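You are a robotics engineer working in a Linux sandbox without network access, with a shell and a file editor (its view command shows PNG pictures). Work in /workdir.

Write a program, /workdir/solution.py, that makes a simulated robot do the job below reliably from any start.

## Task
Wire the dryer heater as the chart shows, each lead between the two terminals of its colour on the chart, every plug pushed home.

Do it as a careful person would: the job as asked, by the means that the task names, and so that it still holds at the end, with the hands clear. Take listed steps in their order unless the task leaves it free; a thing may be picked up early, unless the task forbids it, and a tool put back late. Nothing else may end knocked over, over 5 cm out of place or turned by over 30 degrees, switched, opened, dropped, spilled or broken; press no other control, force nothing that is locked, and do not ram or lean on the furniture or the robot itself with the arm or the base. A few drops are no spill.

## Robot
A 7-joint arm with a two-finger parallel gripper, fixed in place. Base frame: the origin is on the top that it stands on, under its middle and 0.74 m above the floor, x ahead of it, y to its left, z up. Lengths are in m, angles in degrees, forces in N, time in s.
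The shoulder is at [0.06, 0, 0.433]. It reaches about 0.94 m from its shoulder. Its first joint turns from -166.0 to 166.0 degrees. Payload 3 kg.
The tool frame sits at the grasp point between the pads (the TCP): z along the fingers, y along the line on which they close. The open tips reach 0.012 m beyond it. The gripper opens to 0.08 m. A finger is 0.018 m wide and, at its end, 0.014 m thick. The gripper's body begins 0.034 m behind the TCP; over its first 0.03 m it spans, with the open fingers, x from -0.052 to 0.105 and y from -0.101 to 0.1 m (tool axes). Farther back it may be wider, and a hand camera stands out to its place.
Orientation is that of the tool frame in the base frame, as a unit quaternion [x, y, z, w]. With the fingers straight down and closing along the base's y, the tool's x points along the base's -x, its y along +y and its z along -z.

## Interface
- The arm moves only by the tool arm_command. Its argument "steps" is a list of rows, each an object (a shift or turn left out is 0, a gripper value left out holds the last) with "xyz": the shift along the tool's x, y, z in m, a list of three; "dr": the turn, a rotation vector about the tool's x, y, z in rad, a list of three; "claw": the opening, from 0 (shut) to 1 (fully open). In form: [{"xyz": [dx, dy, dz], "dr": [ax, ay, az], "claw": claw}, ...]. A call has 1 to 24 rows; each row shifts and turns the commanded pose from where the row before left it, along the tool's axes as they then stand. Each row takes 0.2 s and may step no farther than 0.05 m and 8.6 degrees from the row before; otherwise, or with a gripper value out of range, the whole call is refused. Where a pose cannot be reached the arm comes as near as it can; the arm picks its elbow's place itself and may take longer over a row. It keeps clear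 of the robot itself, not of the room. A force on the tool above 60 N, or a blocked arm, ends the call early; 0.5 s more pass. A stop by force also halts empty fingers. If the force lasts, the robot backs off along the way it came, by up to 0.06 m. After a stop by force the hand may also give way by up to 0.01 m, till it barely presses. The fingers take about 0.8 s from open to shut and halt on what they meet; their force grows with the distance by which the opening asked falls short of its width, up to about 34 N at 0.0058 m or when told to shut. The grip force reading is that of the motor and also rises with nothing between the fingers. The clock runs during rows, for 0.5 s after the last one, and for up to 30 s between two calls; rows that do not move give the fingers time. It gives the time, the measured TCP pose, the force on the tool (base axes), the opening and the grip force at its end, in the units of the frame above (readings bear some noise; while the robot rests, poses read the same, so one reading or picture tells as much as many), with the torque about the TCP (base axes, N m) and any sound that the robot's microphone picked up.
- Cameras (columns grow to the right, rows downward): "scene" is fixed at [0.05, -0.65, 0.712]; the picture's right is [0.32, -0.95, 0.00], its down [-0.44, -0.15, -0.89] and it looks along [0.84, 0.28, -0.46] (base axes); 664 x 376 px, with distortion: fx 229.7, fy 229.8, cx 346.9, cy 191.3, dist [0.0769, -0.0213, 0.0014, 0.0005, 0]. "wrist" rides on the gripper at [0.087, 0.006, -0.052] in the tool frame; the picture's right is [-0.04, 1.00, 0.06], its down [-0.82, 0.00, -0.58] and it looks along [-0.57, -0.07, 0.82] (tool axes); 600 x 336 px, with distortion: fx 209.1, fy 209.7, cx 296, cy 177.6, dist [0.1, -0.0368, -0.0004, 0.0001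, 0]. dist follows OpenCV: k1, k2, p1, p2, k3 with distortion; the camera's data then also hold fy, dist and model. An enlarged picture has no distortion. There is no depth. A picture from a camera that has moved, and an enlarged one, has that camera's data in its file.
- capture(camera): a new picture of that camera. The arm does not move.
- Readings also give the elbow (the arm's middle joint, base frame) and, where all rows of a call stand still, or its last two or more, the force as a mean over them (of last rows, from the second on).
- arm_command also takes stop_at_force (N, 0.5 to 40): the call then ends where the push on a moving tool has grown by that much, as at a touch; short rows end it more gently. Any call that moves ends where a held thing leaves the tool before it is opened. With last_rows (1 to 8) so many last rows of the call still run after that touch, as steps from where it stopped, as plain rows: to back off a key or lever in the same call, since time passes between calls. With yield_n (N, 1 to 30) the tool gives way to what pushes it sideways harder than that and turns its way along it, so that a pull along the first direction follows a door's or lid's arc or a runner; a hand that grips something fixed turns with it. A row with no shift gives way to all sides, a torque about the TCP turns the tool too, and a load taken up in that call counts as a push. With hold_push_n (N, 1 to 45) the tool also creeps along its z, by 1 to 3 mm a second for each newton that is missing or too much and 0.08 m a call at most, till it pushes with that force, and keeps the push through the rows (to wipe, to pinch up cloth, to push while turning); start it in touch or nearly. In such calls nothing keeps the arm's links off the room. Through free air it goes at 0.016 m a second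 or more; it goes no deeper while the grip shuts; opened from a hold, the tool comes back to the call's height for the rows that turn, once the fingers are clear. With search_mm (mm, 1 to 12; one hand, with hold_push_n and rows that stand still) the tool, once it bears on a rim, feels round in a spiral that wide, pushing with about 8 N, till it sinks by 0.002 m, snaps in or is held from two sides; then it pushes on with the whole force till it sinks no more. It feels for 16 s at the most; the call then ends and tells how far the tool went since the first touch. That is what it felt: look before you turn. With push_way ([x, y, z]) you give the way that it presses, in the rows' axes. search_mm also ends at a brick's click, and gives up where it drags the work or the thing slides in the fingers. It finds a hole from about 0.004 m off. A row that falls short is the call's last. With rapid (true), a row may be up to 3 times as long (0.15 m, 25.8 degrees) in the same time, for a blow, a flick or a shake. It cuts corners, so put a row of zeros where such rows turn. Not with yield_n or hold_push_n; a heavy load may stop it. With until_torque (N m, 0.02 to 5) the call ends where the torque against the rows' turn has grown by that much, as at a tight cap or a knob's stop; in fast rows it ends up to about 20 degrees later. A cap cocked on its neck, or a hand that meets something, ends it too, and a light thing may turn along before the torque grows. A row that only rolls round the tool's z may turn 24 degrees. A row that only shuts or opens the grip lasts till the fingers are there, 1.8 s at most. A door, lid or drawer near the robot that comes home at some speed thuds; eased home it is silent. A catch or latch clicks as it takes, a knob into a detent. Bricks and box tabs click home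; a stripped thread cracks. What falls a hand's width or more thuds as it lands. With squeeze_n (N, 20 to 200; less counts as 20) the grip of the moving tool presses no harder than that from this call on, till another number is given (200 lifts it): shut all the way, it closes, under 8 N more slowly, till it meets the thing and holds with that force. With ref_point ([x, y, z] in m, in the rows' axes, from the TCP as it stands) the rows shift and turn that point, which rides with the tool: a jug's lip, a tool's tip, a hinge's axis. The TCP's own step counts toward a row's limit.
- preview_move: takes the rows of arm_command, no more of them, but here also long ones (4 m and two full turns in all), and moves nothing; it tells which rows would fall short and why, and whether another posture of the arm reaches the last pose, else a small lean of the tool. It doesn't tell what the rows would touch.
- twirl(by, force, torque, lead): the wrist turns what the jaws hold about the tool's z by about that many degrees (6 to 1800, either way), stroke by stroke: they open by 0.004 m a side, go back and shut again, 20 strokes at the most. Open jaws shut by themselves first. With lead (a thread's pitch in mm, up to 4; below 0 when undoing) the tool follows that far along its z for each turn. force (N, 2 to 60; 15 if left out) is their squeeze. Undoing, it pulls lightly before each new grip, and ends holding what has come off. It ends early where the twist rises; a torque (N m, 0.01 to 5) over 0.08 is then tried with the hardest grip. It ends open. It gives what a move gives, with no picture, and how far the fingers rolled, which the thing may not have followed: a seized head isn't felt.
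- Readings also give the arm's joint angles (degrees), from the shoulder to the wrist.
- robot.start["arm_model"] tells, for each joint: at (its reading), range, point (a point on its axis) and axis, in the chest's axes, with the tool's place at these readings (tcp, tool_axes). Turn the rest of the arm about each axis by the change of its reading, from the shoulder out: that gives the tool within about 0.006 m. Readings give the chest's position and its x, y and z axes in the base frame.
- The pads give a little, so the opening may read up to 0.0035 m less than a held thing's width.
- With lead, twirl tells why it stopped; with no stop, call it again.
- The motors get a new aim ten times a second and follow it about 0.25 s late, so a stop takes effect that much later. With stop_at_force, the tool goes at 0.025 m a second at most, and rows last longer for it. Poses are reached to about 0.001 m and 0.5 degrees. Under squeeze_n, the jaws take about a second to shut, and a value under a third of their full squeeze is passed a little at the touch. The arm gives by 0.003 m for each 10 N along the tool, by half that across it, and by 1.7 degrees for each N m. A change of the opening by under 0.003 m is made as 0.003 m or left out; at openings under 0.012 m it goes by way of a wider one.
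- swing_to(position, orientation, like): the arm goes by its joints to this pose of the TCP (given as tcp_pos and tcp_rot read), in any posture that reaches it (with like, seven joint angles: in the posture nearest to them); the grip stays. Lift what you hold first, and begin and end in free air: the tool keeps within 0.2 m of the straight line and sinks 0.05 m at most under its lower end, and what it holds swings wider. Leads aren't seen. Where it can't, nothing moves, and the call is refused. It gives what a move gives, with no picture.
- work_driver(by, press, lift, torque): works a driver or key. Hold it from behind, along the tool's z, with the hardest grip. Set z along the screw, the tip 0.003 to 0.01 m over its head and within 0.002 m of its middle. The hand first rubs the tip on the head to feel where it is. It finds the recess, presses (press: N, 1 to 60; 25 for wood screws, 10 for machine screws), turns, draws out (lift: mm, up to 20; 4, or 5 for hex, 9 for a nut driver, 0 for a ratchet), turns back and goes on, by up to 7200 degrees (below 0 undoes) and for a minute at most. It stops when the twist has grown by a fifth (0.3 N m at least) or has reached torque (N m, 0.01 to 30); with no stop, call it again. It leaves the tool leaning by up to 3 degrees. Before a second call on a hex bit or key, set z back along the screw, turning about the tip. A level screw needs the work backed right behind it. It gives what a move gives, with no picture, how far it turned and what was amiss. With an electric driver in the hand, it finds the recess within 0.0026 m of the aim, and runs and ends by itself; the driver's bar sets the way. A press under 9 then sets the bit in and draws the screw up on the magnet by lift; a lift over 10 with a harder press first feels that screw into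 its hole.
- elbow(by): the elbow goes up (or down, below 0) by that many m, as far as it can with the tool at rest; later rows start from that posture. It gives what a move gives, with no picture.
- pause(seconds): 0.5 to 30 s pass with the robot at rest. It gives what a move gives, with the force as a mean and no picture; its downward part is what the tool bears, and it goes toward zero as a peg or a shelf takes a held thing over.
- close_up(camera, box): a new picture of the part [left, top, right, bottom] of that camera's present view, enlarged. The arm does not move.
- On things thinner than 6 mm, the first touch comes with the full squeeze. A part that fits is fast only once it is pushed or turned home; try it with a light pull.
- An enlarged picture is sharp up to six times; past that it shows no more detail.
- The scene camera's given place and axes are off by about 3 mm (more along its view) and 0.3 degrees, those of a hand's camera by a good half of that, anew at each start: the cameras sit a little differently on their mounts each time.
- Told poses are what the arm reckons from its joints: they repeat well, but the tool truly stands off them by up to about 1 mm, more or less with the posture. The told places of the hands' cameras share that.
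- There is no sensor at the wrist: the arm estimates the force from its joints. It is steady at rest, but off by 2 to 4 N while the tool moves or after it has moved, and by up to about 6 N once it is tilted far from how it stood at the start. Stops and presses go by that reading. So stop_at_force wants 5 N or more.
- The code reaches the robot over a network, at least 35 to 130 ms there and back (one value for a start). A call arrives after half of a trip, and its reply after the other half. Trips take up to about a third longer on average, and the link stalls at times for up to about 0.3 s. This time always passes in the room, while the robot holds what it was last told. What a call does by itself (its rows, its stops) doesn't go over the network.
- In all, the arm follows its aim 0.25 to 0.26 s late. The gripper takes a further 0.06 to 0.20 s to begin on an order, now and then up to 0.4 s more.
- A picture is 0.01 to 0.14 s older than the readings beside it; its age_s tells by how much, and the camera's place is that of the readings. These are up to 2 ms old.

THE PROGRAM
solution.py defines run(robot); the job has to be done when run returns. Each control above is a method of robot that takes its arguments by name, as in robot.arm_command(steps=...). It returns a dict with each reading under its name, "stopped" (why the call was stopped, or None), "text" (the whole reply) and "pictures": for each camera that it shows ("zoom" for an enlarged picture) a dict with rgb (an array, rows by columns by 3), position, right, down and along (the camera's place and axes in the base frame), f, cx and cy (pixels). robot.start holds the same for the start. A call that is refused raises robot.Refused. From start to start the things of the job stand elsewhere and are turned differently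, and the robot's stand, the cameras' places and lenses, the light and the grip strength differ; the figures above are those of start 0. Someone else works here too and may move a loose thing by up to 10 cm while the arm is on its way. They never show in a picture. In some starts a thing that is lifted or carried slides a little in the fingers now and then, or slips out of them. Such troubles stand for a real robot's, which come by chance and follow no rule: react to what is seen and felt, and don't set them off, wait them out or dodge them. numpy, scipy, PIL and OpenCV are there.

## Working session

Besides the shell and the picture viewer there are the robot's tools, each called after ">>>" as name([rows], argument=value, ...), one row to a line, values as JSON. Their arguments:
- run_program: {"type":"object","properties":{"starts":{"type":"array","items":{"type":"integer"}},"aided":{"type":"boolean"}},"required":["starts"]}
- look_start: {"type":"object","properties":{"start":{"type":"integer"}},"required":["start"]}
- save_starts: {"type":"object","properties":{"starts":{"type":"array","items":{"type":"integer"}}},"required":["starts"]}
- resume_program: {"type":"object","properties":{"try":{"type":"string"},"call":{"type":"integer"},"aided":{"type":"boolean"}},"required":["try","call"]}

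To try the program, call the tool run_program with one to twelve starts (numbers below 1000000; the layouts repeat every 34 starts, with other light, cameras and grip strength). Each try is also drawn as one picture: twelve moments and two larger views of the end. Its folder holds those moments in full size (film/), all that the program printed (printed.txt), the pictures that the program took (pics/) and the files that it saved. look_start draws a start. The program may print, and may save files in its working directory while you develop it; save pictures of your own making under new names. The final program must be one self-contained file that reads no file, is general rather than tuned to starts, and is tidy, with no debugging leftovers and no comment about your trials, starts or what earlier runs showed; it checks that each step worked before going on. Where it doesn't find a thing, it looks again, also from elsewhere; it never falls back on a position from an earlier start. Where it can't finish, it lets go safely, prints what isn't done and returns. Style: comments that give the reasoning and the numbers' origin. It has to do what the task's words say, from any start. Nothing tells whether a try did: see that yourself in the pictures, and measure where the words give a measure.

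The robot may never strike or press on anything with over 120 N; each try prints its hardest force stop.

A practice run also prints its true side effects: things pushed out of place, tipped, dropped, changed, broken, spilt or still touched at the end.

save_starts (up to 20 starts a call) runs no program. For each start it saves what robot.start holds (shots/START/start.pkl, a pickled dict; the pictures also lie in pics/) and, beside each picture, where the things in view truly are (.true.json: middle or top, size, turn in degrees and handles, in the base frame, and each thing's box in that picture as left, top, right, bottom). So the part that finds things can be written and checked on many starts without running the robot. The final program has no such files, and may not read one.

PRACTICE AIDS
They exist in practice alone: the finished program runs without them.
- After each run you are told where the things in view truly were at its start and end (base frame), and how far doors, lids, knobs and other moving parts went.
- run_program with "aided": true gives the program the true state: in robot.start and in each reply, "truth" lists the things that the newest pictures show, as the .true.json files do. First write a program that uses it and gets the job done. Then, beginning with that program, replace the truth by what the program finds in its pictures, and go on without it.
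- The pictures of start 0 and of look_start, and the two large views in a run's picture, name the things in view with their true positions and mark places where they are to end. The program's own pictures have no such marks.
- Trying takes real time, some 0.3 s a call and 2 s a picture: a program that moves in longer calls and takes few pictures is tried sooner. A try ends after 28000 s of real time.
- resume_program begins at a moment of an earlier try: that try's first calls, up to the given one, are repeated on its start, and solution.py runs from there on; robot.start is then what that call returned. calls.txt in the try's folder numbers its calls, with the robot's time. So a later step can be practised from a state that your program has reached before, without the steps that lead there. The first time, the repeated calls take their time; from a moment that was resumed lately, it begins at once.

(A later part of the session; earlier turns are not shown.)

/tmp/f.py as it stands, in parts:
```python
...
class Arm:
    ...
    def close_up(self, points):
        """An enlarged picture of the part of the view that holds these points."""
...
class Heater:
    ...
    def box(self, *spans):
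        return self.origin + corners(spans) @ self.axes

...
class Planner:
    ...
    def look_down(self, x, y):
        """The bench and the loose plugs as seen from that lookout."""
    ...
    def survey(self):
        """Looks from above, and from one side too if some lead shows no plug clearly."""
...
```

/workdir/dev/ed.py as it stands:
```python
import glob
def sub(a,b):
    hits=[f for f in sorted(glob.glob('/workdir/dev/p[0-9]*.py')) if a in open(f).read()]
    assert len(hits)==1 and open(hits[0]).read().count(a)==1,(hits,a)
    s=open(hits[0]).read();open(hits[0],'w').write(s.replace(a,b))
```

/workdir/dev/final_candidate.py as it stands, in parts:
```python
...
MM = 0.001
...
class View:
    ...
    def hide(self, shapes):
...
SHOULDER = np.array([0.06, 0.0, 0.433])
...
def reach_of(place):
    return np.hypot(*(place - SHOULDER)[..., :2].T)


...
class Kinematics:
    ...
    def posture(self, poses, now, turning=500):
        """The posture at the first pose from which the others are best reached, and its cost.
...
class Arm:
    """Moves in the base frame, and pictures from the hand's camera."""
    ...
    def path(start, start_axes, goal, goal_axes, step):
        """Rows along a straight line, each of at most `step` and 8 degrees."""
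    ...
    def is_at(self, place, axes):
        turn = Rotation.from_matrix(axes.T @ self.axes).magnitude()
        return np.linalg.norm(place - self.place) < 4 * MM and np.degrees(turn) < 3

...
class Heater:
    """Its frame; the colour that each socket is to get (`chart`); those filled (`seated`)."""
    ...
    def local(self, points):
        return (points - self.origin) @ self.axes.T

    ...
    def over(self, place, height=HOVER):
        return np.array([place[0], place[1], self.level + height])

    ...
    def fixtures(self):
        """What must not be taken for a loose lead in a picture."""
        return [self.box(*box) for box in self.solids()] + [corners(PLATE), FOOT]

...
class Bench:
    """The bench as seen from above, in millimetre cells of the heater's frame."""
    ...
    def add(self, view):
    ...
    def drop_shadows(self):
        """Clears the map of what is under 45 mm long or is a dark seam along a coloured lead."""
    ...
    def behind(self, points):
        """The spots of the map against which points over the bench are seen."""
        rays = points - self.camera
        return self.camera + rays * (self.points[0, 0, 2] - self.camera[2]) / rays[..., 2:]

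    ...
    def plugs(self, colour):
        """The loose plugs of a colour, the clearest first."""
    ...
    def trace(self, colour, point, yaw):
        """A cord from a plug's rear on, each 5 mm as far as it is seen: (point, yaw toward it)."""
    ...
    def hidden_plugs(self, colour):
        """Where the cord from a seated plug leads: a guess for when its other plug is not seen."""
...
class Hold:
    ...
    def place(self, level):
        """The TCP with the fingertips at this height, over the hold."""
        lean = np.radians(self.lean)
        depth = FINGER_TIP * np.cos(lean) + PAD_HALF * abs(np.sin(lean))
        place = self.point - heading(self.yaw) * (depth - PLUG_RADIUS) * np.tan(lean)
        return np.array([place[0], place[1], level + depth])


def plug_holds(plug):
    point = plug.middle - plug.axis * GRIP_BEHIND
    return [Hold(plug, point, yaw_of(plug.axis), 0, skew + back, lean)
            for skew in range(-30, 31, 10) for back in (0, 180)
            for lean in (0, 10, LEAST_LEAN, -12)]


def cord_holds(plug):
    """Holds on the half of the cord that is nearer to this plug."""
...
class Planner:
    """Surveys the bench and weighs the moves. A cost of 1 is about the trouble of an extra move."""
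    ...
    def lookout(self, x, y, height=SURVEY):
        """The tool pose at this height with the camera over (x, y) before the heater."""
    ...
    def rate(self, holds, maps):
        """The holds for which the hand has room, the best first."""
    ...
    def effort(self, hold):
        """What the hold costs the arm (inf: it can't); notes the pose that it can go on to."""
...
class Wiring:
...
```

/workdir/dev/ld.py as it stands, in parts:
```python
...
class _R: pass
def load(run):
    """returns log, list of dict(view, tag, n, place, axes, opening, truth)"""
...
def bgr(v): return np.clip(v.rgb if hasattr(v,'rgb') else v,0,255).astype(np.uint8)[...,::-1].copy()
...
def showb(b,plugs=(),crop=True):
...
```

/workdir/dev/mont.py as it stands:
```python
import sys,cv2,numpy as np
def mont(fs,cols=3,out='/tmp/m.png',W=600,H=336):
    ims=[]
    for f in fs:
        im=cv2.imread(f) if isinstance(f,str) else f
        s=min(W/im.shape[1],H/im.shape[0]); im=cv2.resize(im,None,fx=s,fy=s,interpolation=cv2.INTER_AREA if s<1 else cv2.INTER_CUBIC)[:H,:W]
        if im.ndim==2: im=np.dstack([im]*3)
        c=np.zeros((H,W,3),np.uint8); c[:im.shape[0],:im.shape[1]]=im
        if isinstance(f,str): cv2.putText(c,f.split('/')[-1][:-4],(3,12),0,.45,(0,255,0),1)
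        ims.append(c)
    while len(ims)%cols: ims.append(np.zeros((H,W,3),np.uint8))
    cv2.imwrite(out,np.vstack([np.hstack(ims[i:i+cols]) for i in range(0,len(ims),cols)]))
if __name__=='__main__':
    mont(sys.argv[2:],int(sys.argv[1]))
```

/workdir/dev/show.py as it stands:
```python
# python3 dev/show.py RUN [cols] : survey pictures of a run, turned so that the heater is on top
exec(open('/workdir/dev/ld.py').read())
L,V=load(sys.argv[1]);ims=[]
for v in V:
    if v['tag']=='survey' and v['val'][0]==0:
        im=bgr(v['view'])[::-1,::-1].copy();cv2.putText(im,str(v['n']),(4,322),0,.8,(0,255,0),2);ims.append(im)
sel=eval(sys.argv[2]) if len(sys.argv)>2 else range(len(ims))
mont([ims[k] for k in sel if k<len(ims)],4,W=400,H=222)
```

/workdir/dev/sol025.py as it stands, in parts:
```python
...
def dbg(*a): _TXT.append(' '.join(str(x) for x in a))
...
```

```bash
cd /workdir; grep SURVEY runs/055_start1041/dbg.txt | tail -10 | cut -c1-150; grep -B3 -A2 "limit" runs/055_start1041/dbg.txt | cut -c1-200; python3 dev/show.py 055_start1041 "[-7,-6,-5,-3]"
```

```text
SURVEY bla[ -92. -112.]-26/1.00 bla[-142.  -88.]-26/0.98 yel[-296.   44.]-32/0.79 blu[238. -50.]-44/0.99 blu[247. -43.]-57/0.00 front -0.287
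SURVEY bla[ -92. -112.]-26/1.00 bla[-142.  -88.]-26/0.98 yel[-296.   44.]-32/0.88 front -0.287
SURVEY bla[-160.  -40.]40/1.00 yel[-296.   44.]-32/0.87 bla[ -75. -294.]159/0.00 front -0.287
SURVEY bla[-166.  -38.]46/1.00 yel[-296.   46.]-26/0.91 bla[-107. -277.]147/0.00 front -0.287
SURVEY bla[-206. -100.]76/0.94 yel[-296.   46.]-26/0.92 bla[-213.  -96.]69/0.00 front -0.287
SURVEY yel[-298.   44.]-20/0.73 front -0.287
SURVEY yel[-296.   44.]-32/0.89 front -0.287
SURVEY yel[-298.   46.]-14/0.78 front -0.287
SURVEY yel[-298.   46.]-14/0.78 front -0.287
SURVEY yel[-298.   44.]-20/0.76 front -0.287
  push 8.9 21.4 [-0.2  0.2] set()
   #396 arm_c 3 545.0 [0.3468, 0.1919, 0.0478] [0.3, -29.1, 8.8] 0.0101 [-13, 41, 28, 144, -96, 19, 1]  
  push 9.3 28.3 [-0.2  0.3] set()
   #397 arm_c 3 546.4 [0.3465, 0.1932, 0.0479] [0.0, -0.5, 0.9] 0.0101 [-12, 41, 28, 144, -95, 19, 1]  stopped in row 3: the force on the tool passed its limit at 60 N (the readings are from af
PUSH 9.3 28N set()
   #398 arm_c 2 547.4 [0.3465, 0.1932, 0.0479] [-0.4, 0.3, 1.3] 0.0101 [-12, 41, 28, 144, -95, 19, 1]  
```

View /tmp/m.png

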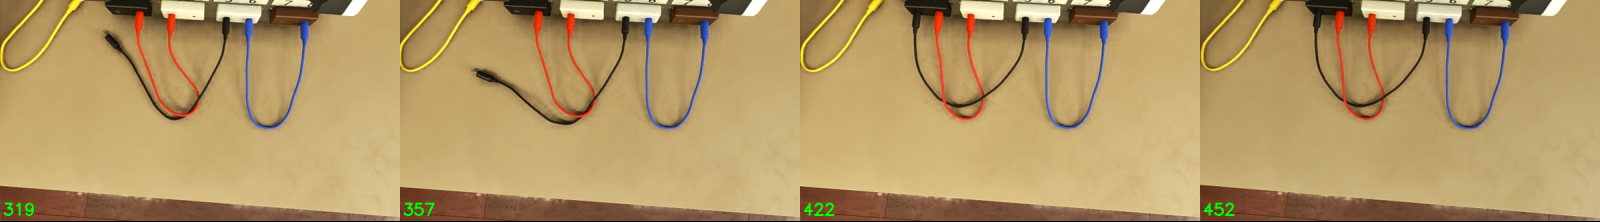

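```bash
cd /workdir/dev; cat > /tmp/t.py <<'EOF'
import sys;sys.path.insert(0,'/workdir/dev')
from ld import *
import ld
L,V=load('055_start1041')
r=ld._R();r.start=L[0]['reply'];arm=Arm(r);arm.shortfall=lambda poses:''
h=Heater(*V[-1]['K']['h']);h.chart=[0,1,1,2,0,3,2,3];P=Planner(arm,h)
vs=[v for v in V if v['tag']=='survey' and 452<=v['n']<=454]
h.seated=set(vs[0]['val'][1]);b=Bench(h,-.287)
for v in vs: b.add(v['view'].hide(h.fixtures()))
P.bench=b;arm.joints=v['joints'];print([(h.local(p.middle)/MM,p.score,len(p.cord)) for p in b.plugs(2)], h.local(SHOULDER))
P.plugs=b.plugs(2)[:2];b.drop_shadows()
P.clearances=[ndimage.distance_transform_edt(~np.delete(b.leads,c,-1).any(-1))*MM for c in range(4)]
for p in P.plugs:
    H=cord_holds(p)+plug_holds(p);R=P.rate(H,[b]);print(len(H),len(R))
    out=[]
    for hold in R:
        down=hold.place(h.level);j,s=arm.kinematics.posture([(h.over(down),hold.axes),(down,hold.axes)],arm.joints)
        out.append((round(s,1),round(hold.distance/MM),hold.skew,hold.lean,round(float(reach_of(down)),2),round(float(hold.cost),1),round(float(P.effort(hold)),1)))
    print(*[tuple(map(float,o)) for o in sorted(out)[:8]],sep='\n')
b.cord=lambda p:p.cord
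mont([bgr(vs[1]['view'])[::-1,::-1].copy(),showb(b,P.plugs)[:336,150:750]],2,W=600,H=336)
print([e['call'] for e in L if 450<e.get('n',0)<462 and e['call']!='keep'])
EOF
python3 /tmp/t.py
```

```text
[(array([-298. ,   46. ,    5.6]), np.float32(0.7809476), 58)] [-0.47 -0.13  0.44]
496 0

['pause', 'close_up', 'close_up', 'close_up', 'swing_to', 'pause', 'close_up', 'close_up', 'close_up', 'arm_command', 'arm_command']
```

View /tmp/m.png

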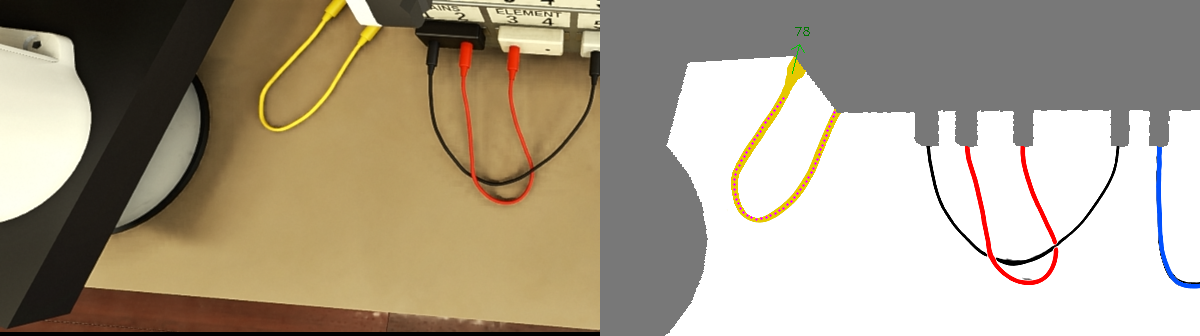

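```bash
cd /workdir/dev; python3 - <<'EOF'
from ed import sub
sub('''    def hidden_plugs(self, colour):
        """Where the cord from a seated plug leads: a guess for when its other plug is not seen."""
        anchor = self.heater.anchor(colour)
        path = [] if anchor is None else self.trace(colour, self.behind(anchor), self.heater.yaw)
        if len(path) < 20:
''','''    def hidden_plugs(self, colour, plugs):
        """A guess at a lead's far end: where its cord goes from a seated or the only seen plug."""
        anchor = self.heater.anchor(colour)
        if anchor is None:
            cords = [plug.cord for plug in plugs if plug.colour == colour]
            path = cords[0] if len(cords) == 1 else []
        else:
            path = self.trace(colour, self.behind(anchor), self.heater.yaw)
        if len(path) < 20:
''')
sub('''bench.hidden_plugs(colour)]''','''bench.hidden_plugs(colour, plugs)]''')
EOF
sed -i 's/^P.plugs=b.plugs(2)\[:2\];/P.plugs=b.plugs(2)[:2];P.plugs+=b.hidden_plugs(2,P.plugs);q=Plug(2,np.array([.243,.217,.001]),heading(74),.9);q.cord=P.plugs[1].cord;P.plugs.append(q);/; s/sorted(out)\[:8\]\],sep=.\\n.)/sorted(out,key=lambda o:o[-1]+o[-2])[:7]],sep="\\n");print(h.local(p.middle),sum(o[-1]<99 for o in out),{o[1] for o in out if o[-1]<99})/' /tmp/t.py; python3 /tmp/t.py | head -24
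```

```text
[(array([-298. ,   46. ,    5.6]), np.float32(0.7809476), 58)] [-0.47 -0.13  0.44]
496 0

[-0.3   0.05  0.01] 0 set()
496 5
(3.4, 100.0, 140.0, 12.0, 0.18, 4.3, 0.5)
(3.5, 90.0, 140.0, 12.0, 0.19, 4.6, 0.5)
(3.6, 80.0, 140.0, 12.0, 0.2, 4.6, 0.5)
(4.0, 120.0, 140.0, 12.0, 0.16, 4.8, 0.5)
(3.8, 110.0, 140.0, 12.0, 0.17, 5.0, 0.5)
[-0.26  0.01  0.01] 5 {100, 110, 80, 120, 90}
496 4
(3.4, 127.0, 140.0, 12.0, 0.18, 2.8, 0.5)
(3.5, 117.0, 140.0, 12.0, 0.19, 3.1, 0.5)
(3.6, 107.0, 140.0, 12.0, 0.2, 3.1, 0.5)
(3.8, 137.0, 140.0, 12.0, 0.17, 3.5, 0.5)
[-0.24  0.03  0.  ] 4 {137, 107, 117, 127}
['pause', 'close_up', 'close_up', 'close_up', 'swing_to', 'pause', 'close_up', 'close_up', 'close_up', 'arm_command', 'arm_command']
```

```bash
cd /workdir/dev; python3 - <<'EOF'
from ed import sub
sub('''for skew in (0, -20, 20, -40, 40) for back''','''for skew in (0, -20, 20, -40, 40, -55, 55) for back''')
sub('''        self.sides = itertools.cycle([(-0.18, -0.15), (0.18, -0.15), (0, -0.26)])
''','''        self.sides = itertools.cycle(LOOKOUTS)
''')
sub('''shadows and crossings do not
''','''shadows and crossings do not
# The camera's x and y for a second look: past hanging cords, and along the heater's two ends.
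LOOKOUTS = (-0.18, -0.15), (0.18, -0.15), (0, -0.26), (-0.18, -0.09), (0.18, -0.09)
''')
sub('''            view = arm.close_up(heater.box((middle - 0.17, middle + 0.17), (-0.3, 0.04), (0,)))
''','''            view = arm.close_up(heater.box((middle - 0.17, middle + 0.17), ys, (0,)))
''')
sub('''        side = np.sign(heater.local(SHOULDER)[0])
''','''        side, ys = np.sign(heater.local(SHOULDER)[0]), (-0.3, max(0.04, y + 0.19))
''')
sub('''    def survey(self):
        """Looks from above, and from one side too if some lead shows no plug clearly."""
        self.bench, self.plugs = above = self.look_down(0, -0.15)
''','''    def survey(self, elsewhere):
        """Looks from above, or `elsewhere`; from one side too if a lead shows no plug clearly."""
        first = self.look_down(*next(self.sides)) if elsewhere else self.look_down(0, -0.15)
        self.bench, self.plugs = first
''')
sub('''max(above, self.look_down''','''max(first, self.look_down''')
sub('''            planner.survey()
''','''            planner.survey(elsewhere=idle > 0)
''')
sub('''            if idle > 3:
''','''            if idle > len(LOOKOUTS):
''')
sub("wiring.planner.survey()","wiring.planner.survey(False)")
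EOF
python3 /tmp/t.py | grep -vE "^\(" | head -8; cd ..; dev/final /tmp/f.py; cat dev/mkres
```

```text
[(array([-298. ,   46. ,    5.6]), np.float32(0.7809476), 58)] [-0.47 -0.13  0.44]
672 0

[-0.3   0.05  0.01] 0 set()
672 12
[-0.26  0.01  0.01] 12 {100, 110, 80, 120, 90}
672 10
[-0.24  0.03  0.  ] 10 {137, 107, 117, 127}
1747 lines
#!/usr/bin/env python3
# dev/mkres RUN "[seated idx]" ["extra code"]
import sys,pickle,os,numpy as np
L=pickle.load(open(f'/workdir/runs/{sys.argv[1]}/log.pkl','rb'));K={e['name']:e['value'] for e in L if e['call']=='keep'}
s=L[0]['reply'];t=lambda v:np.asarray(v).tolist() if not isinstance(v,(dict,str,type(None))) else v
st={k:t(s[k]) for k in ('arm_model','chest position','tcp_rot','tcp_pos','force','grip_width','joint angles','stopped')}
st['pictures']={'wrist':{k:t(v) for k,v in s['pictures']['wrist'].items() if k!='rgb'}}
o,y,sc=K['h']
open('/tmp/res.py','w').write(f'''
_ST={st!r}
_ST['pictures']['wrist']['rgb']=np.zeros((336,600,3))
_Arm=Arm
def Arm(robot):
    now=robot.start; robot.start=_ST; a=_Arm(robot); robot.start=now; a.settle(); return a
def size_up(arm):
    arm.camera_error=np.array({K['camera_error'].tolist()}); keep('camera_error',arm.camera_error)
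    h=Heater({o.tolist()},{float(y)},{float(sc)}); keep('h',(h.origin,h.yaw,h.scale)); h.chart=[0,1,1,2,0,3,2,3]; h.seated=set({sys.argv[2]}); return h
'''+(sys.argv[3] if len(sys.argv)>3 else '')+'\n')
os.system('/workdir/dev/mk /tmp/res.py')
```

```bash
cd /workdir; cat > /tmp/extra.py <<'EOF'

_wire=Wiring.wire
def _w(self):
    for xy in LOOKOUTS[2:]+LOOKOUTS[:1]+LOOKOUTS[:2:-1]:
        self.planner.look_down(*xy); dbg('LOOK',xy,self.arm.stopped,self.arm.is_at(*self.planner.lookout(*xy)))
    _wire(self)
Wiring.wire=_w
EOF
dev/mk /tmp/extra.py; python3 -c "import solution"
```

```text
(no output)
```

>>> run_program(starts=[1041,361,363,364,365,367,368,370,371,354])

```text
start 1041: the program ran to its end; ended at 1101 s after 827 calls; force stops 0; side effects: none; picture: runs/056_start1041/film.png
truly, at the start (base frame, m): yellow lead middle [0.189, 0.13, -0.002]; yellow plug middle [0.189, 0.232, 0.001], turned -16.0 degrees; yellow plug middle [0.243, 0.217, 0.001], turned -16.0 degrees; black lead middle [0.378, 0.026, -0.002]; black plug middle [0.368, 0.128, 0.001], turned -10.0 degrees; black plug middle [0.423, 0.118, 0.001], turned -10.0 degrees; red lead middle [0.52, 0.049, -0.002]; red plug middle [0.46, 0.132, 0.001], turned 20.0 degrees; red plug middle [0.513, 0.151, 0.001], turned 20.0 degrees; blue lead middle [0.746, 0.201, -0.002]; blue plug middle [0.72, 0.3, 0.001], turned -1.0 degrees; blue plug middle [0.776, 0.299, 0.001], turned -1.0 degrees
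truly, at the end (base frame, m): yellow lead middle [0.549, 0.171, 0.029]; yellow plug middle [0.595, 0.264, 0.039], turned 14.0 degrees; yellow plug middle [0.462, 0.231, 0.039], turned 15.0 degrees; black lead middle [0.443, 0.136, 0.022]; black plug middle [0.344, 0.201, 0.039], turned 15.0 degrees; black plug middle [0.511, 0.243, 0.039], turned 14.0 degrees; red lead middle [0.439, 0.128, 0.018]; red plug middle [0.378, 0.209, 0.039], turned 14.0 degrees; red plug middle [0.428, 0.222, 0.039], turned 15.0 degrees; blue lead middle [0.611, 0.17, 0.019]; blue plug middle [0.546, 0.252, 0.039], turned 14.0 degrees; blue plug middle [0.63, 0.273, 0.039], turned 15.0 degrees; wiring chart middle [0.394, 0.473, 0.128], turned 20.0 degrees
All eight plugs are home.
rounds 15
real 1140 cpu 88

start 361: the program ran to its end; ended at 843 s after 606 calls; force stops 0; side effects: none; picture: runs/056_start361/film.png
truly, at the start (base frame, m): yellow lead middle [0.189, 0.13, -0.002]; yellow plug middle [0.189, 0.232, 0.001], turned -16.0 degrees; yellow plug middle [0.243, 0.217, 0.001], turned -16.0 degrees; black lead middle [0.378, 0.026, -0.002]; black plug middle [0.368, 0.128, 0.001], turned -10.0 degrees; black plug middle [0.423, 0.118, 0.001], turned -10.0 degrees; red lead middle [0.52, 0.049, -0.002]; red plug middle [0.46, 0.132, 0.001], turned 20.0 degrees; red plug middle [0.513, 0.151, 0.001], turned 20.0 degrees; blue lead middle [0.746, 0.201, -0.002]; blue plug middle [0.72, 0.3, 0.001], turned -1.0 degrees; blue plug middle [0.776, 0.299, 0.001], turned -1.0 degrees; wiring chart middle [0.394, 0.473, 0.128], turned 20.0 degrees
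truly, at the end (base frame, m): yellow lead middle [0.552, 0.175, 0.027]; yellow plug middle [0.595, 0.264, 0.039], turned 14.0 degrees; yellow plug middle [0.462, 0.231, 0.039], turned 15.0 degrees; black lead middle [0.449, 0.136, 0.021]; black plug middle [0.344, 0.201, 0.039], turned 14.0 degrees; black plug middle [0.511, 0.243, 0.039], turned 14.0 degrees; red lead middle [0.434, 0.126, 0.019]; red plug middle [0.378, 0.209, 0.039], turned 14.0 degrees; red plug middle [0.428, 0.222, 0.039], turned 14.0 degrees; blue lead middle [0.611, 0.17, 0.02]; blue plug middle [0.546, 0.252, 0.039], turned 14.0 degrees; blue plug middle [0.63, 0.273, 0.039], turned 14.0 degrees; wiring chart middle [0.394, 0.473, 0.128], turned 20.0 degrees
All eight plugs are home.
rounds 11
real 898 cpu 75

start 363: the program ran to its end; ended at 923 s after 618 calls; force stops 0; side effects: none; picture: runs/056_start363/film.png
truly, at the start (base frame, m): yellow lead middle [0.232, -0.254, 0.001]; yellow plug middle [0.28, -0.165, 0.004], turned -44.0 degrees; yellow plug middle [0.32, -0.204, 0.004], turned -44.0 degrees; black lead middle [0.272, -0.44, 0.001]; black plug middle [0.306, -0.336, 0.004], turned -29.0 degrees; black plug middle [0.355, -0.386, 0.004], turned -39.0 degrees; red lead middle [0.367, -0.476, 0.001]; red plug middle [0.427, -0.394, 0.004], turned -49.0 degrees; red plug middle [0.461, -0.438, 0.004], turned -53.0 degrees; blue lead middle [0.437, -0.57, 0.001]; blue plug middle [0.502, -0.491, 0.004], turned -56.0 degrees; blue plug middle [0.534, -0.537, 0.004], turned -56.0 degrees; wiring chart middle [0.659, -0.088, 0.139], turned -50.0 degrees
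truly, at the end (base frame, m): yellow lead middle [0.388, -0.403, 0.028]; yellow plug middle [0.488, -0.408, 0.041], turned -53.0 degrees; yellow plug middle [0.408, -0.301, 0.041], turned -53.0 degrees; black lead middle [0.316, -0.325, 0.02]; black plug middle [0.337, -0.206, 0.041], turned -53.0 degrees; black plug middle [0.438, -0.34, 0.041], turned -53.0 degrees; red lead middle [0.296, -0.311, 0.022]; red plug middle [0.357, -0.233, 0.041], turned -53.0 degrees; red plug middle [0.387, -0.273, 0.041], turned -53.0 degrees; blue lead middle [0.407, -0.458, 0.021]; blue plug middle [0.458, -0.368, 0.041], turned -53.0 degrees; blue plug middle [0.509, -0.436, 0.041], turned -53.0 degrees
All eight plugs are home.
rounds 12
real 902 cpu 69

start 364: the program ran to its end; ended at 997 s after 683 calls; force stops 0; side effects: none; picture: runs/056_start364/film.png
truly, at the start (base frame, m): yellow lead middle [0.537, 0.538, -0.005]; yellow plug middle [0.597, 0.456, -0.001], turned -159.0 degrees; yellow plug middle [0.545, 0.436, -0.001], turned -159.0 degrees; black lead middle [0.382, 0.453, -0.005]; black plug middle [0.417, 0.357, -0.001], turned -176.0 degrees; black plug middle [0.361, 0.353, -0.001], turned -176.0 degrees; red lead middle [0.198, 0.383, -0.005]; red plug middle [0.289, 0.337, -0.001], turned -133.0 degrees; red plug middle [0.251, 0.296, -0.001], turned -133.0 degrees; blue lead middle [0.132, 0.271, -0.005]; blue plug middle [0.22, 0.219, -0.001], turned -137.0 degrees; blue plug middle [0.179, 0.18, -0.001], turned -137.0 degrees; wiring chart middle [0.614, 0.102, 0.136], turned -136.0 degrees
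truly, at the end (base frame, m): yellow lead middle [0.299, 0.27, 0.021]; yellow plug middle [0.308, 0.224, 0.035], turned -146.0 degrees; yellow plug middle [0.417, 0.298, 0.036], turned -145.0 degrees; black lead middle [0.396, 0.39, 0.016]; black plug middle [0.515, 0.364, 0.035], turned -145.0 degrees; black plug middle [0.377, 0.27, 0.035], turned -146.0 degrees; red lead middle [0.419, 0.407, 0.02]; red plug middle [0.446, 0.317, 0.035], turned -146.0 degrees; red plug middle [0.487, 0.344, 0.035], turned -146.0 degrees; blue lead middle [0.288, 0.241, 0.037]; blue plug middle [0.348, 0.251, 0.036], turned -146.0 degrees; blue plug middle [0.279, 0.204, 0.035], turned -146.0 degrees; wiring chart middle [0.614, 0.102, 0.136], turned -136.0 degrees
All eight plugs are home.
rounds 11
real 1055 cpu 68

start 365: the program ran to its end; ended at 841 s after 563 calls; force stops 0; side effects: none; picture: runs/056_start365/film.png
truly, at the start (base frame, m): yellow lead middle [0.28, 0.198, -0.007]; yellow plug middle [0.188, 0.242, -0.003], turned 48.0 degrees; yellow plug middle [0.225, 0.284, -0.003], turned 48.0 degrees; black lead middle [0.404, 0.274, -0.007]; black plug middle [0.309, 0.313, -0.003], turned 52.0 degrees; black plug middle [0.343, 0.357, -0.003], turned 52.0 degrees; red lead middle [0.452, 0.414, -0.007]; red plug middle [0.372, 0.479, -0.003], turned 35.0 degrees; red plug middle [0.418, 0.511, -0.003], turned 35.0 degrees; blue lead middle [0.63, 0.453, -0.007]; blue plug middle [0.533, 0.484, -0.003], turned 57.0 degrees; blue plug middle [0.563, 0.531, -0.003], turned 57.0 degrees; wiring chart middle [0.249, 0.747, 0.126], turned 26.0 degrees
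truly, at the end (base frame, m): yellow lead middle [0.406, 0.419, 0.024]; yellow plug middle [0.41, 0.523, 0.035], turned 38.0 degrees; yellow plug middle [0.302, 0.438, 0.035], turned 39.0 degrees; black lead middle [0.328, 0.347, 0.014]; black plug middle [0.206, 0.362, 0.035], turned 38.0 degrees; black plug middle [0.342, 0.469, 0.035], turned 38.0 degrees; red lead middle [0.308, 0.328, 0.017]; red plug middle [0.274, 0.416, 0.035], turned 38.0 degrees; red plug middle [0.234, 0.384, 0.035], turned 38.0 degrees; blue lead middle [0.462, 0.442, 0.015]; blue plug middle [0.37, 0.491, 0.035], turned 38.0 degrees; blue plug middle [0.438, 0.544, 0.035], turned 38.0 degrees; wiring chart middle [0.249, 0.747, 0.126], turned 26.0 degrees
All eight plugs are home.
rounds 10
real 819 cpu 65

start 367: the program ran to its end; ended at 869 s after 569 calls; force stops 0; side effects: none; picture: runs/056_start367/film.png
truly, at the start (base frame, m): yellow lead middle [0.255, -0.113, 0.0]; yellow plug middle [0.314, -0.029, 0.003], turned -51.0 degrees; yellow plug middle [0.349, -0.073, 0.003], turned -51.0 degrees; black lead middle [0.404, -0.177, 0.0]; black plug middle [0.414, -0.075, 0.003], turned -21.0 degrees; black plug middle [0.466, -0.095, 0.003], turned -21.0 degrees; red lead middle [0.558, -0.258, 0.0]; red plug middle [0.566, -0.155, 0.003], turned -21.0 degrees; red plug middle [0.619, -0.175, 0.003], turned -21.0 degrees; blue lead middle [0.647, -0.275, 0.0]; blue plug middle [0.665, -0.174, 0.003], turned -26.0 degrees; blue plug middle [0.715, -0.199, 0.003], turned -26.0 degrees
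truly, at the end (base frame, m): yellow lead middle [0.55, -0.132, 0.03]; yellow plug middle [0.63, -0.074, 0.041], turned -15.0 degrees; yellow plug middle [0.496, -0.04, 0.042], turned -14.0 degrees; black lead middle [0.44, -0.116, 0.02]; black plug middle [0.377, -0.01, 0.042], turned -14.0 degrees; black plug middle [0.546, -0.053, 0.042], turned -15.0 degrees; red lead middle [0.413, -0.118, 0.022]; red plug middle [0.412, -0.019, 0.042], turned -14.0 degrees; red plug middle [0.462, -0.031, 0.042], turned -14.0 degrees; blue lead middle [0.598, -0.165, 0.022]; blue plug middle [0.581, -0.062, 0.042], turned -14.0 degrees; blue plug middle [0.665, -0.083, 0.042], turned -14.0 degrees; wiring chart middle [0.578, 0.186, 0.14], turned -17.0 degrees
All eight plugs are home.
rounds 10
real 863 cpu 65

start 368: the program ran to its end; ended at 1184 s after 827 calls; force stops 0; side effects: none; picture: runs/056_start368/film.png
truly, at the start (base frame, m): yellow lead middle [0.53, 0.599, -0.002]; yellow plug middle [0.593, 0.518, 0.002], turned -158.0 degrees; yellow plug middle [0.541, 0.497, 0.002], turned -158.0 degrees; black lead middle [0.342, 0.454, -0.002]; black plug middle [0.44, 0.416, 0.002], turned -127.0 degrees; black plug middle [0.403, 0.373, 0.002], turned -124.0 degrees; red lead middle [0.255, 0.46, 0.0]; red plug middle [0.356, 0.423, 0.002], turned -122.0 degrees; red plug middle [0.31, 0.379, 0.002], turned -126.0 degrees; blue lead middle [0.143, 0.266, -0.002]; blue plug middle [0.242, 0.237, 0.002], turned -122.0 degrees; blue plug middle [0.212, 0.189, 0.002], turned -122.0 degrees
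truly, at the end (base frame, m): yellow lead middle [0.338, 0.366, 0.028]; yellow plug middle [0.336, 0.264, 0.04], turned -142.0 degrees; yellow plug middle [0.442, 0.35, 0.04], turned -140.0 degrees; black lead middle [0.413, 0.439, 0.019]; black plug middle [0.536, 0.426, 0.04], turned -141.0 degrees; black plug middle [0.403, 0.318, 0.04], turned -142.0 degrees; red lead middle [0.429, 0.462, 0.021]; red plug middle [0.509, 0.404, 0.04], turned -141.0 degrees; red plug middle [0.47, 0.372, 0.04], turned -141.0 degrees; blue lead middle [0.274, 0.325, 0.035]; blue plug middle [0.375, 0.296, 0.04], turned -141.0 degrees; blue plug middle [0.308, 0.242, 0.039], turned -140.0 degrees; wiring chart middle [0.534, 0.094, 0.126], turned -130.0 degrees
All eight plugs are home.
rounds 15
real 1212 cpu 70

start 370: the program ran to its end; ended at 883 s after 572 calls; force stops 0; side effects: none; picture: runs/056_start370/film.png
truly, at the start (base frame, m): yellow lead middle [0.133, -0.305, -0.001]; yellow plug middle [0.207, -0.235, 0.002], turned -62.0 degrees; yellow plug middle [0.233, -0.285, 0.002], turned -62.0 degrees; black lead middle [0.094, -0.501, -0.001]; black plug middle [0.167, -0.43, 0.002], turned -61.0 degrees; black plug middle [0.194, -0.479, 0.002], turned -61.0 degrees; red lead middle [0.094, -0.608, -0.001]; red plug middle [0.162, -0.532, 0.002], turned -58.0 degrees; red plug middle [0.192, -0.579, 0.002], turned -58.0 degrees; blue lead middle [0.245, -0.728, -0.001]; blue plug middle [0.306, -0.646, 0.002], turned -52.0 degrees; blue plug middle [0.34, -0.69, 0.002], turned -52.0 degrees; wiring chart middle [0.563, -0.411, 0.127], turned -87.0 degrees
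truly, at the end (base frame, m): yellow lead middle [0.211, -0.522, 0.027]; yellow plug middle [0.302, -0.566, 0.039], turned -77.0 degrees; yellow plug middle [0.271, -0.437, 0.039], turned -76.0 degrees; black lead middle [0.177, -0.424, 0.019]; black plug middle [0.244, -0.323, 0.039], turned -76.0 degrees; black plug middle [0.282, -0.485, 0.039], turned -77.0 degrees; red lead middle [0.17, -0.4, 0.024]; red plug middle [0.263, -0.404, 0.039], turned -77.0 degrees; red plug middle [0.252, -0.356, 0.039], turned -76.0 degrees; blue lead middle [0.207, -0.58, 0.019]; blue plug middle [0.29, -0.518, 0.039], turned -77.0 degrees; blue plug middle [0.31, -0.6, 0.039], turned -77.0 degrees; wiring chart middle [0.563, -0.411, 0.127], turned -87.0 degrees
All eight plugs are home.
rounds 11
real 860 cpu 68

start 371: the program ran to its end; ended at 1212 s after 819 calls; force stops 0; side effects: none; picture: runs/056_start371/film.png
truly, at the start (base frame, m): yellow lead middle [0.075, 0.254, -0.004]; yellow plug middle [0.028, 0.344, -0.001], turned 11.0 degrees; yellow plug middle [0.083, 0.355, -0.001], turned 11.0 degrees; black lead middle [0.392, 0.357, -0.003]; black plug middle [0.29, 0.364, -0.001], turned 70.0 degrees; black plug middle [0.31, 0.415, 0.0], turned 71.0 degrees; red lead middle [0.416, 0.394, -0.003]; red plug middle [0.379, 0.485, -0.001], turned 1.0 degrees; red plug middle [0.436, 0.498, -0.001], turned 3.0 degrees; blue lead middle [0.521, 0.515, -0.004]; blue plug middle [0.458, 0.595, -0.001], turned 22.0 degrees; blue plug middle [0.51, 0.616, -0.001], turned 22.0 degrees
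truly, at the end (base frame, m): yellow lead middle [0.39, 0.438, 0.025]; yellow plug middle [0.392, 0.54, 0.036], turned 38.0 degrees; yellow plug middle [0.288, 0.459, 0.036], turned 39.0 degrees; black lead middle [0.316, 0.369, 0.015]; black plug middle [0.197, 0.386, 0.036], turned 39.0 degrees; black plug middle [0.327, 0.489, 0.036], turned 38.0 degrees; red lead middle [0.296, 0.344, 0.018]; red plug middle [0.223, 0.407, 0.036], turned 38.0 degrees; red plug middle [0.262, 0.438, 0.036], turned 38.0 degrees; blue lead middle [0.444, 0.461, 0.017]; blue plug middle [0.353, 0.51, 0.036], turned 38.0 degrees; blue plug middle [0.419, 0.562, 0.036], turned 39.0 degrees; wiring chart middle [0.214, 0.753, 0.117], turned 31.0 degrees
All eight plugs are home.
rounds 16
real 1201 cpu 98

start 354: the program ran to its end; ended at 1733 s after 1215 calls; force stops 0; side effects: none; picture: runs/056_start354/film.png
truly, at the start (base frame, m): yellow lead middle [0.668, 0.193, -0.001]; yellow plug middle [0.707, 0.098, 0.002], turned -173.0 degrees; yellow plug middle [0.651, 0.091, 0.002], turned -173.0 degrees; black lead middle [0.61, 0.049, -0.001]; black plug middle [0.664, -0.039, 0.002], turned -164.0 degrees; black plug middle [0.61, -0.055, 0.002], turned -164.0 degrees; red lead middle [0.442, 0.039, 0.0]; red plug middle [0.513, -0.036, 0.002], turned -152.0 degrees; red plug middle [0.464, -0.06, 0.002], turned -154.0 degrees; blue lead middle [0.367, 0.063, 0.0]; blue plug middle [0.366, -0.035, 0.002], turned 160.0 degrees; blue plug middle [0.313, -0.03, 0.002], turned 165.0 degrees
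truly, at the end (base frame, m): yellow lead middle [0.482, -0.036, 0.029]; yellow plug middle [0.405, -0.078, 0.042], turned -178.0 degrees; yellow plug middle [0.546, -0.071, 0.041], turned -177.0 degrees; black lead middle [0.557, -0.038, 0.05]; black plug middle [0.67, -0.065, 0.042], turned -177.0 degrees; black plug middle [0.493, -0.074, 0.042], turned -174.0 degrees; red lead middle [0.602, 0.027, 0.019]; red plug middle [0.634, -0.067, 0.042], turned -177.0 degrees; red plug middle [0.582, -0.07, 0.042], turned -177.0 degrees; blue lead middle [0.411, 0.018, 0.02]; blue plug middle [0.457, -0.075, 0.042], turned -177.0 degrees; blue plug middle [0.369, -0.08, 0.042], turned -177.0 degrees; wiring chart middle [0.42, -0.35, 0.134], turned 165.0 degrees
All eight plugs are home.
rounds 27
real 2029 cpu 134
```

```bash
cd /workdir; dev/line2 <<'EOF'
1041 595 264 462 231 344 201 511 243 378 209 428 222 546 252 630 273
361 595 264 462 231 344 201 511 243 378 209 428 222 546 252 630 273
363 488 -408 408 -301 337 -206 438 -340 357 -233 387 -273 458 -368 509 -436
364 308 224 417 298 515 364 377 270 446 317 487 344 348 251 279 204
365 410 523 302 438 206 362 342 469 274 416 234 384 370 491 438 544
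367 630 -74 496 -40 377 -10 546 -53 412 -19 462 -31 581 -62 665 -83
368 336 264 442 350 536 426 403 318 509 404 470 372 375 296 308 242
370 302 -566 271 -437 244 -323 282 -485 263 -404 252 -356 290 -518 310 -600
371 392 540 288 459 197 386 327 489 223 407 262 438 353 510 419 562
354 405 -78 546 -71 670 -65 493 -74 634 -67 582 -70 457 -75 369 -80
EOF
echo; cat runs/056_*/dbg.txt | grep LOOK | sort | uniq -c; dev/ty runs/056_* | sed 's/ S LOOK ([^)]*) [A-Za-z]* [A-Za-z]*//g; s/stopped in row.*changed by/STOP/' | cut -c1-150
```

```text
1041 0.4 ok | 361 0.4 ok | 363 0.6 ok | 364 0.6 ok | 365 0.4 ok | 367 0.5 ok | 368 0.3 ok | 370 0.4 ok | 371 0.5 ok | 354 0.5 ok | 
     20 LOOK (-0.18, -0.09) None True
     10 LOOK (-0.18, -0.15) None True
     10 LOOK (0, -0.26) None True
     20 LOOK (0.18, -0.09) None True
== 056_start1041
 @583 yellow [-287 -67] d85 s140 l12 c6.06 GUESS SHORT C FAILED S |
 @619 yellow [-315 -95] d120 s140 l12 c6.81 cl0.27 GUESS C B 140 12 0.0 T-1 -2.6 G2.1 LAY [-261 -246] 102 S |
== 056_start354
 @806 black [-46 -182] c0.11 z5.7 y94 p1.0 0.81 B 0 0 1.07 FAILED S |
 @864 black [-57 -112] c1.49 cl5.60 THIRD 0.46 z8.5 y-17 p-16.6 0.71 B -10 0 1.44 T2.8 -6.5 G11.0 E5 srch 18.7 55N set() PRESS 0.0 PUSH 2.6 15N set() 
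 @965 black [-31 -110] d115 s40 c2.92 cl1.79 GUESS C FAILED S |
 @981 black [-31 -109] d115 s220 l-20 c4.42 cl1.88 GUESS C FAILED S |
 @993 black [-31 -110] d115 s40 c6.27 cl1.73 GUESS C FAILED S |
 @1009 black [-36 -110] d120 c7.34 cl2.97 GUESS C FAILED S |
 @1025 black [-41 -112] d125 s20 l12 c9.12 cl3.39 GUESS C FAILED S |
 @1041 black [-31 -110] d115 s220 l-20 c10.44 cl1.75 GUESS C FAILED S |
 @1052 black [-27 -108] d110 s55 l12 c11.98 cl3.53 GUESS C B 55 12 0.35 T35.4 -8.2 G0.0 FAILED S S |
== 056_start361
 @368 yellow [-296 -75] d100 s140 l12 c5.92 cl0.13 GUESS C B 140 12 0.0 T-1.3 -4.9 G3.0 LAY [-98 -239] -147 S |
 @432 yellow [-166 -140] s-30 c0.36 z5.6 y12 p-0.1 0.89 B -10 0 2.83 FAILED S |
== 056_start363
== 056_start364
 @97 black [-61 -64] s10 l10 c3.20 z5.1 y-29 p-0.5 0.83 B 10 10 0.0 T-0.6 -5.7 G9.6 ENTER 1 [0.5 1.1 0.4] SEARCH [0.6 1.3 0.6] it sank and LAY [-90 -1
== 056_start365
== 056_start367
== 056_start368
 @578 blue [114 -116] d110 c0.47 GUESS C T4.6 -3.0 G2.0 LAY [163 -146] -62 S |
 @642 blue [95 -128] d67 c-1.00 cl0.27 C T11.9 -7.7 G2.7 LAY [196 -134] -59 HELD BACK STOP S S |
 @687 blue [102 -138] s20 l-4 c-1.21 cl0.40 THIRD 0.19 z26 y-172 p19.2 0.21 FAILED S |
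 @705 blue [91 -103] d37 s180 c-1.13 C B 180 0 0.0 T14.2 -9.4 G1.7 LAY [167 -202] 85 SNAG 0 S |
== 056_start370
== 056_start371
 @119 yellow [-276 -31] d67 s-20 l-35 c2.16 C B -20 -35 0.0 T-1.4 -3.0 G0.0 FAILED S |
 @702 red [-60 -171] d117 c-1.05 cl0.05 C T2 0.4 T1.6 0.0 G1.9 LAY [-72 -174] -119 !726 stopped in row 5: the held thing left the tool; the comman HEL
```

```bash
cd /workdir; grep -h -B1 "^SEARCH" runs/0[345]*/dbg.txt | grep -o "stopped in row.*" | sed 's/row [0-9]*/row/; s/[0-9.]\+/N/g' | cut -c1-140 | sort | uniq -c; dev/tx runs/056_start371 | grep -A1 "@702" | cut -c1-330;  dev/tx runs/056_start354 | grep -A9 "@864" | grep -v "GUESS.*FAILED" | cut -c1-330; grep -h -A1 "^SEARCH" runs/0[345]*/dbg.txt | grep SEARCH | tr -d '[]' | awk '$3<3.1' | cut -c1-50
```

```text
    130 stopped in row: it sank and bears again, or is held from two sides; the commanded pose i
 @702 red [-60 -171] d117 c-1.05 cl0.05 CORD 0 -4 0.78 T2 0.4 T1.6 0.0 G1.9 LAY [-72 -174] -119 !726 stopped in row 5: the held thing left the tool; the comman HELD BACK stopped in row 5: the held thing left the tool; th S |
 @746 red [26 -159] s30 c-2.63 z5.1 y-72 p1.1 0.85 B 0 0 0.12 T-1.1 -6.1 G9.9 ENTER 3 [0.4 1.9 0.1] SEARCH [-0 14 0.4] it sank and PUSH 14.0 1N snap |
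 @864 black [-57 -112] c1.49 cl5.60 THIRD 0.46 z8.5 y-17 p-16.6 0.71 B -10 0 1.44 T2.8 -6.5 G11.0 ENTER 5 [0.1 -7.3 -0.4] SEARCH [-0.9 9.9 -2.3] it sank and PUSH 18.7 55N set() PRESS 0.0 PUSH 2.6 15N set() PULL 0.0028 0.0028 None LAY [-17 -180] -98 HELD BACK stopped in row 5: the force on the tool changed by S |
 @1104 black [25 -136] d47 c-0.41 CORD 0 -2 0.62 T-0.9 -4.5 G3.2 LAY [-227 -129] 12 S | bla5/18
 CHECK snap . . . . . . . . S END None 27 |
SEARCH -0.5  2.9  0.6  it sank and 
SEARCH  0.6  1.6 -0.6  it sank and 
SEARCH  0.1  2.1 -1.2  it sank and 
SEARCH  0.2  2.9 -0.4  it sank and 
SEARCH 0.2 1.8 4.9  it sank and 
SEARCH -0.8 -0.7 -5.2  it sank and 
SEARCH  0.6  2.4 -0.2  it sank and 
SEARCH 0.6 1.3 0.6  it sank and 
```

```bash
cd /workdir/dev; python3 - <<'EOF'
from ed import sub
sub('''            # The socket begins to resist 5 mm in; a pin that stops well before is on its face.
            x, y, z = heater.axes @ (arm.place - mouth)
            return "snap" in arm.heard or y > 3 * MM and np.hypot(x, z) < 8 * MM
''','''            # The socket begins to resist 5 mm in. A pin that stops well before is on its face,
            # unless the search finds it held right where the hole was seen.
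            x, y, z = heater.axes @ (arm.place - mouth)
            held = "two sides" in str(arm.stopped) and y > 0 and np.hypot(x, z) < 1.5 * MM
            return "snap" in arm.heard or held or y > 3 * MM and np.hypot(x, z) < 8 * MM
''')
EOF
cd ..; dev/final; grep -cE "dbg|keep\(|pickle|truth" solution.py; python3 -c "import solution"; cp solution.py dev/final_candidate.py; md5sum solution.py
```

```text
1749 lines
0
5a37b67d2247590fb5994f0cb4321fb7  solution.py
```

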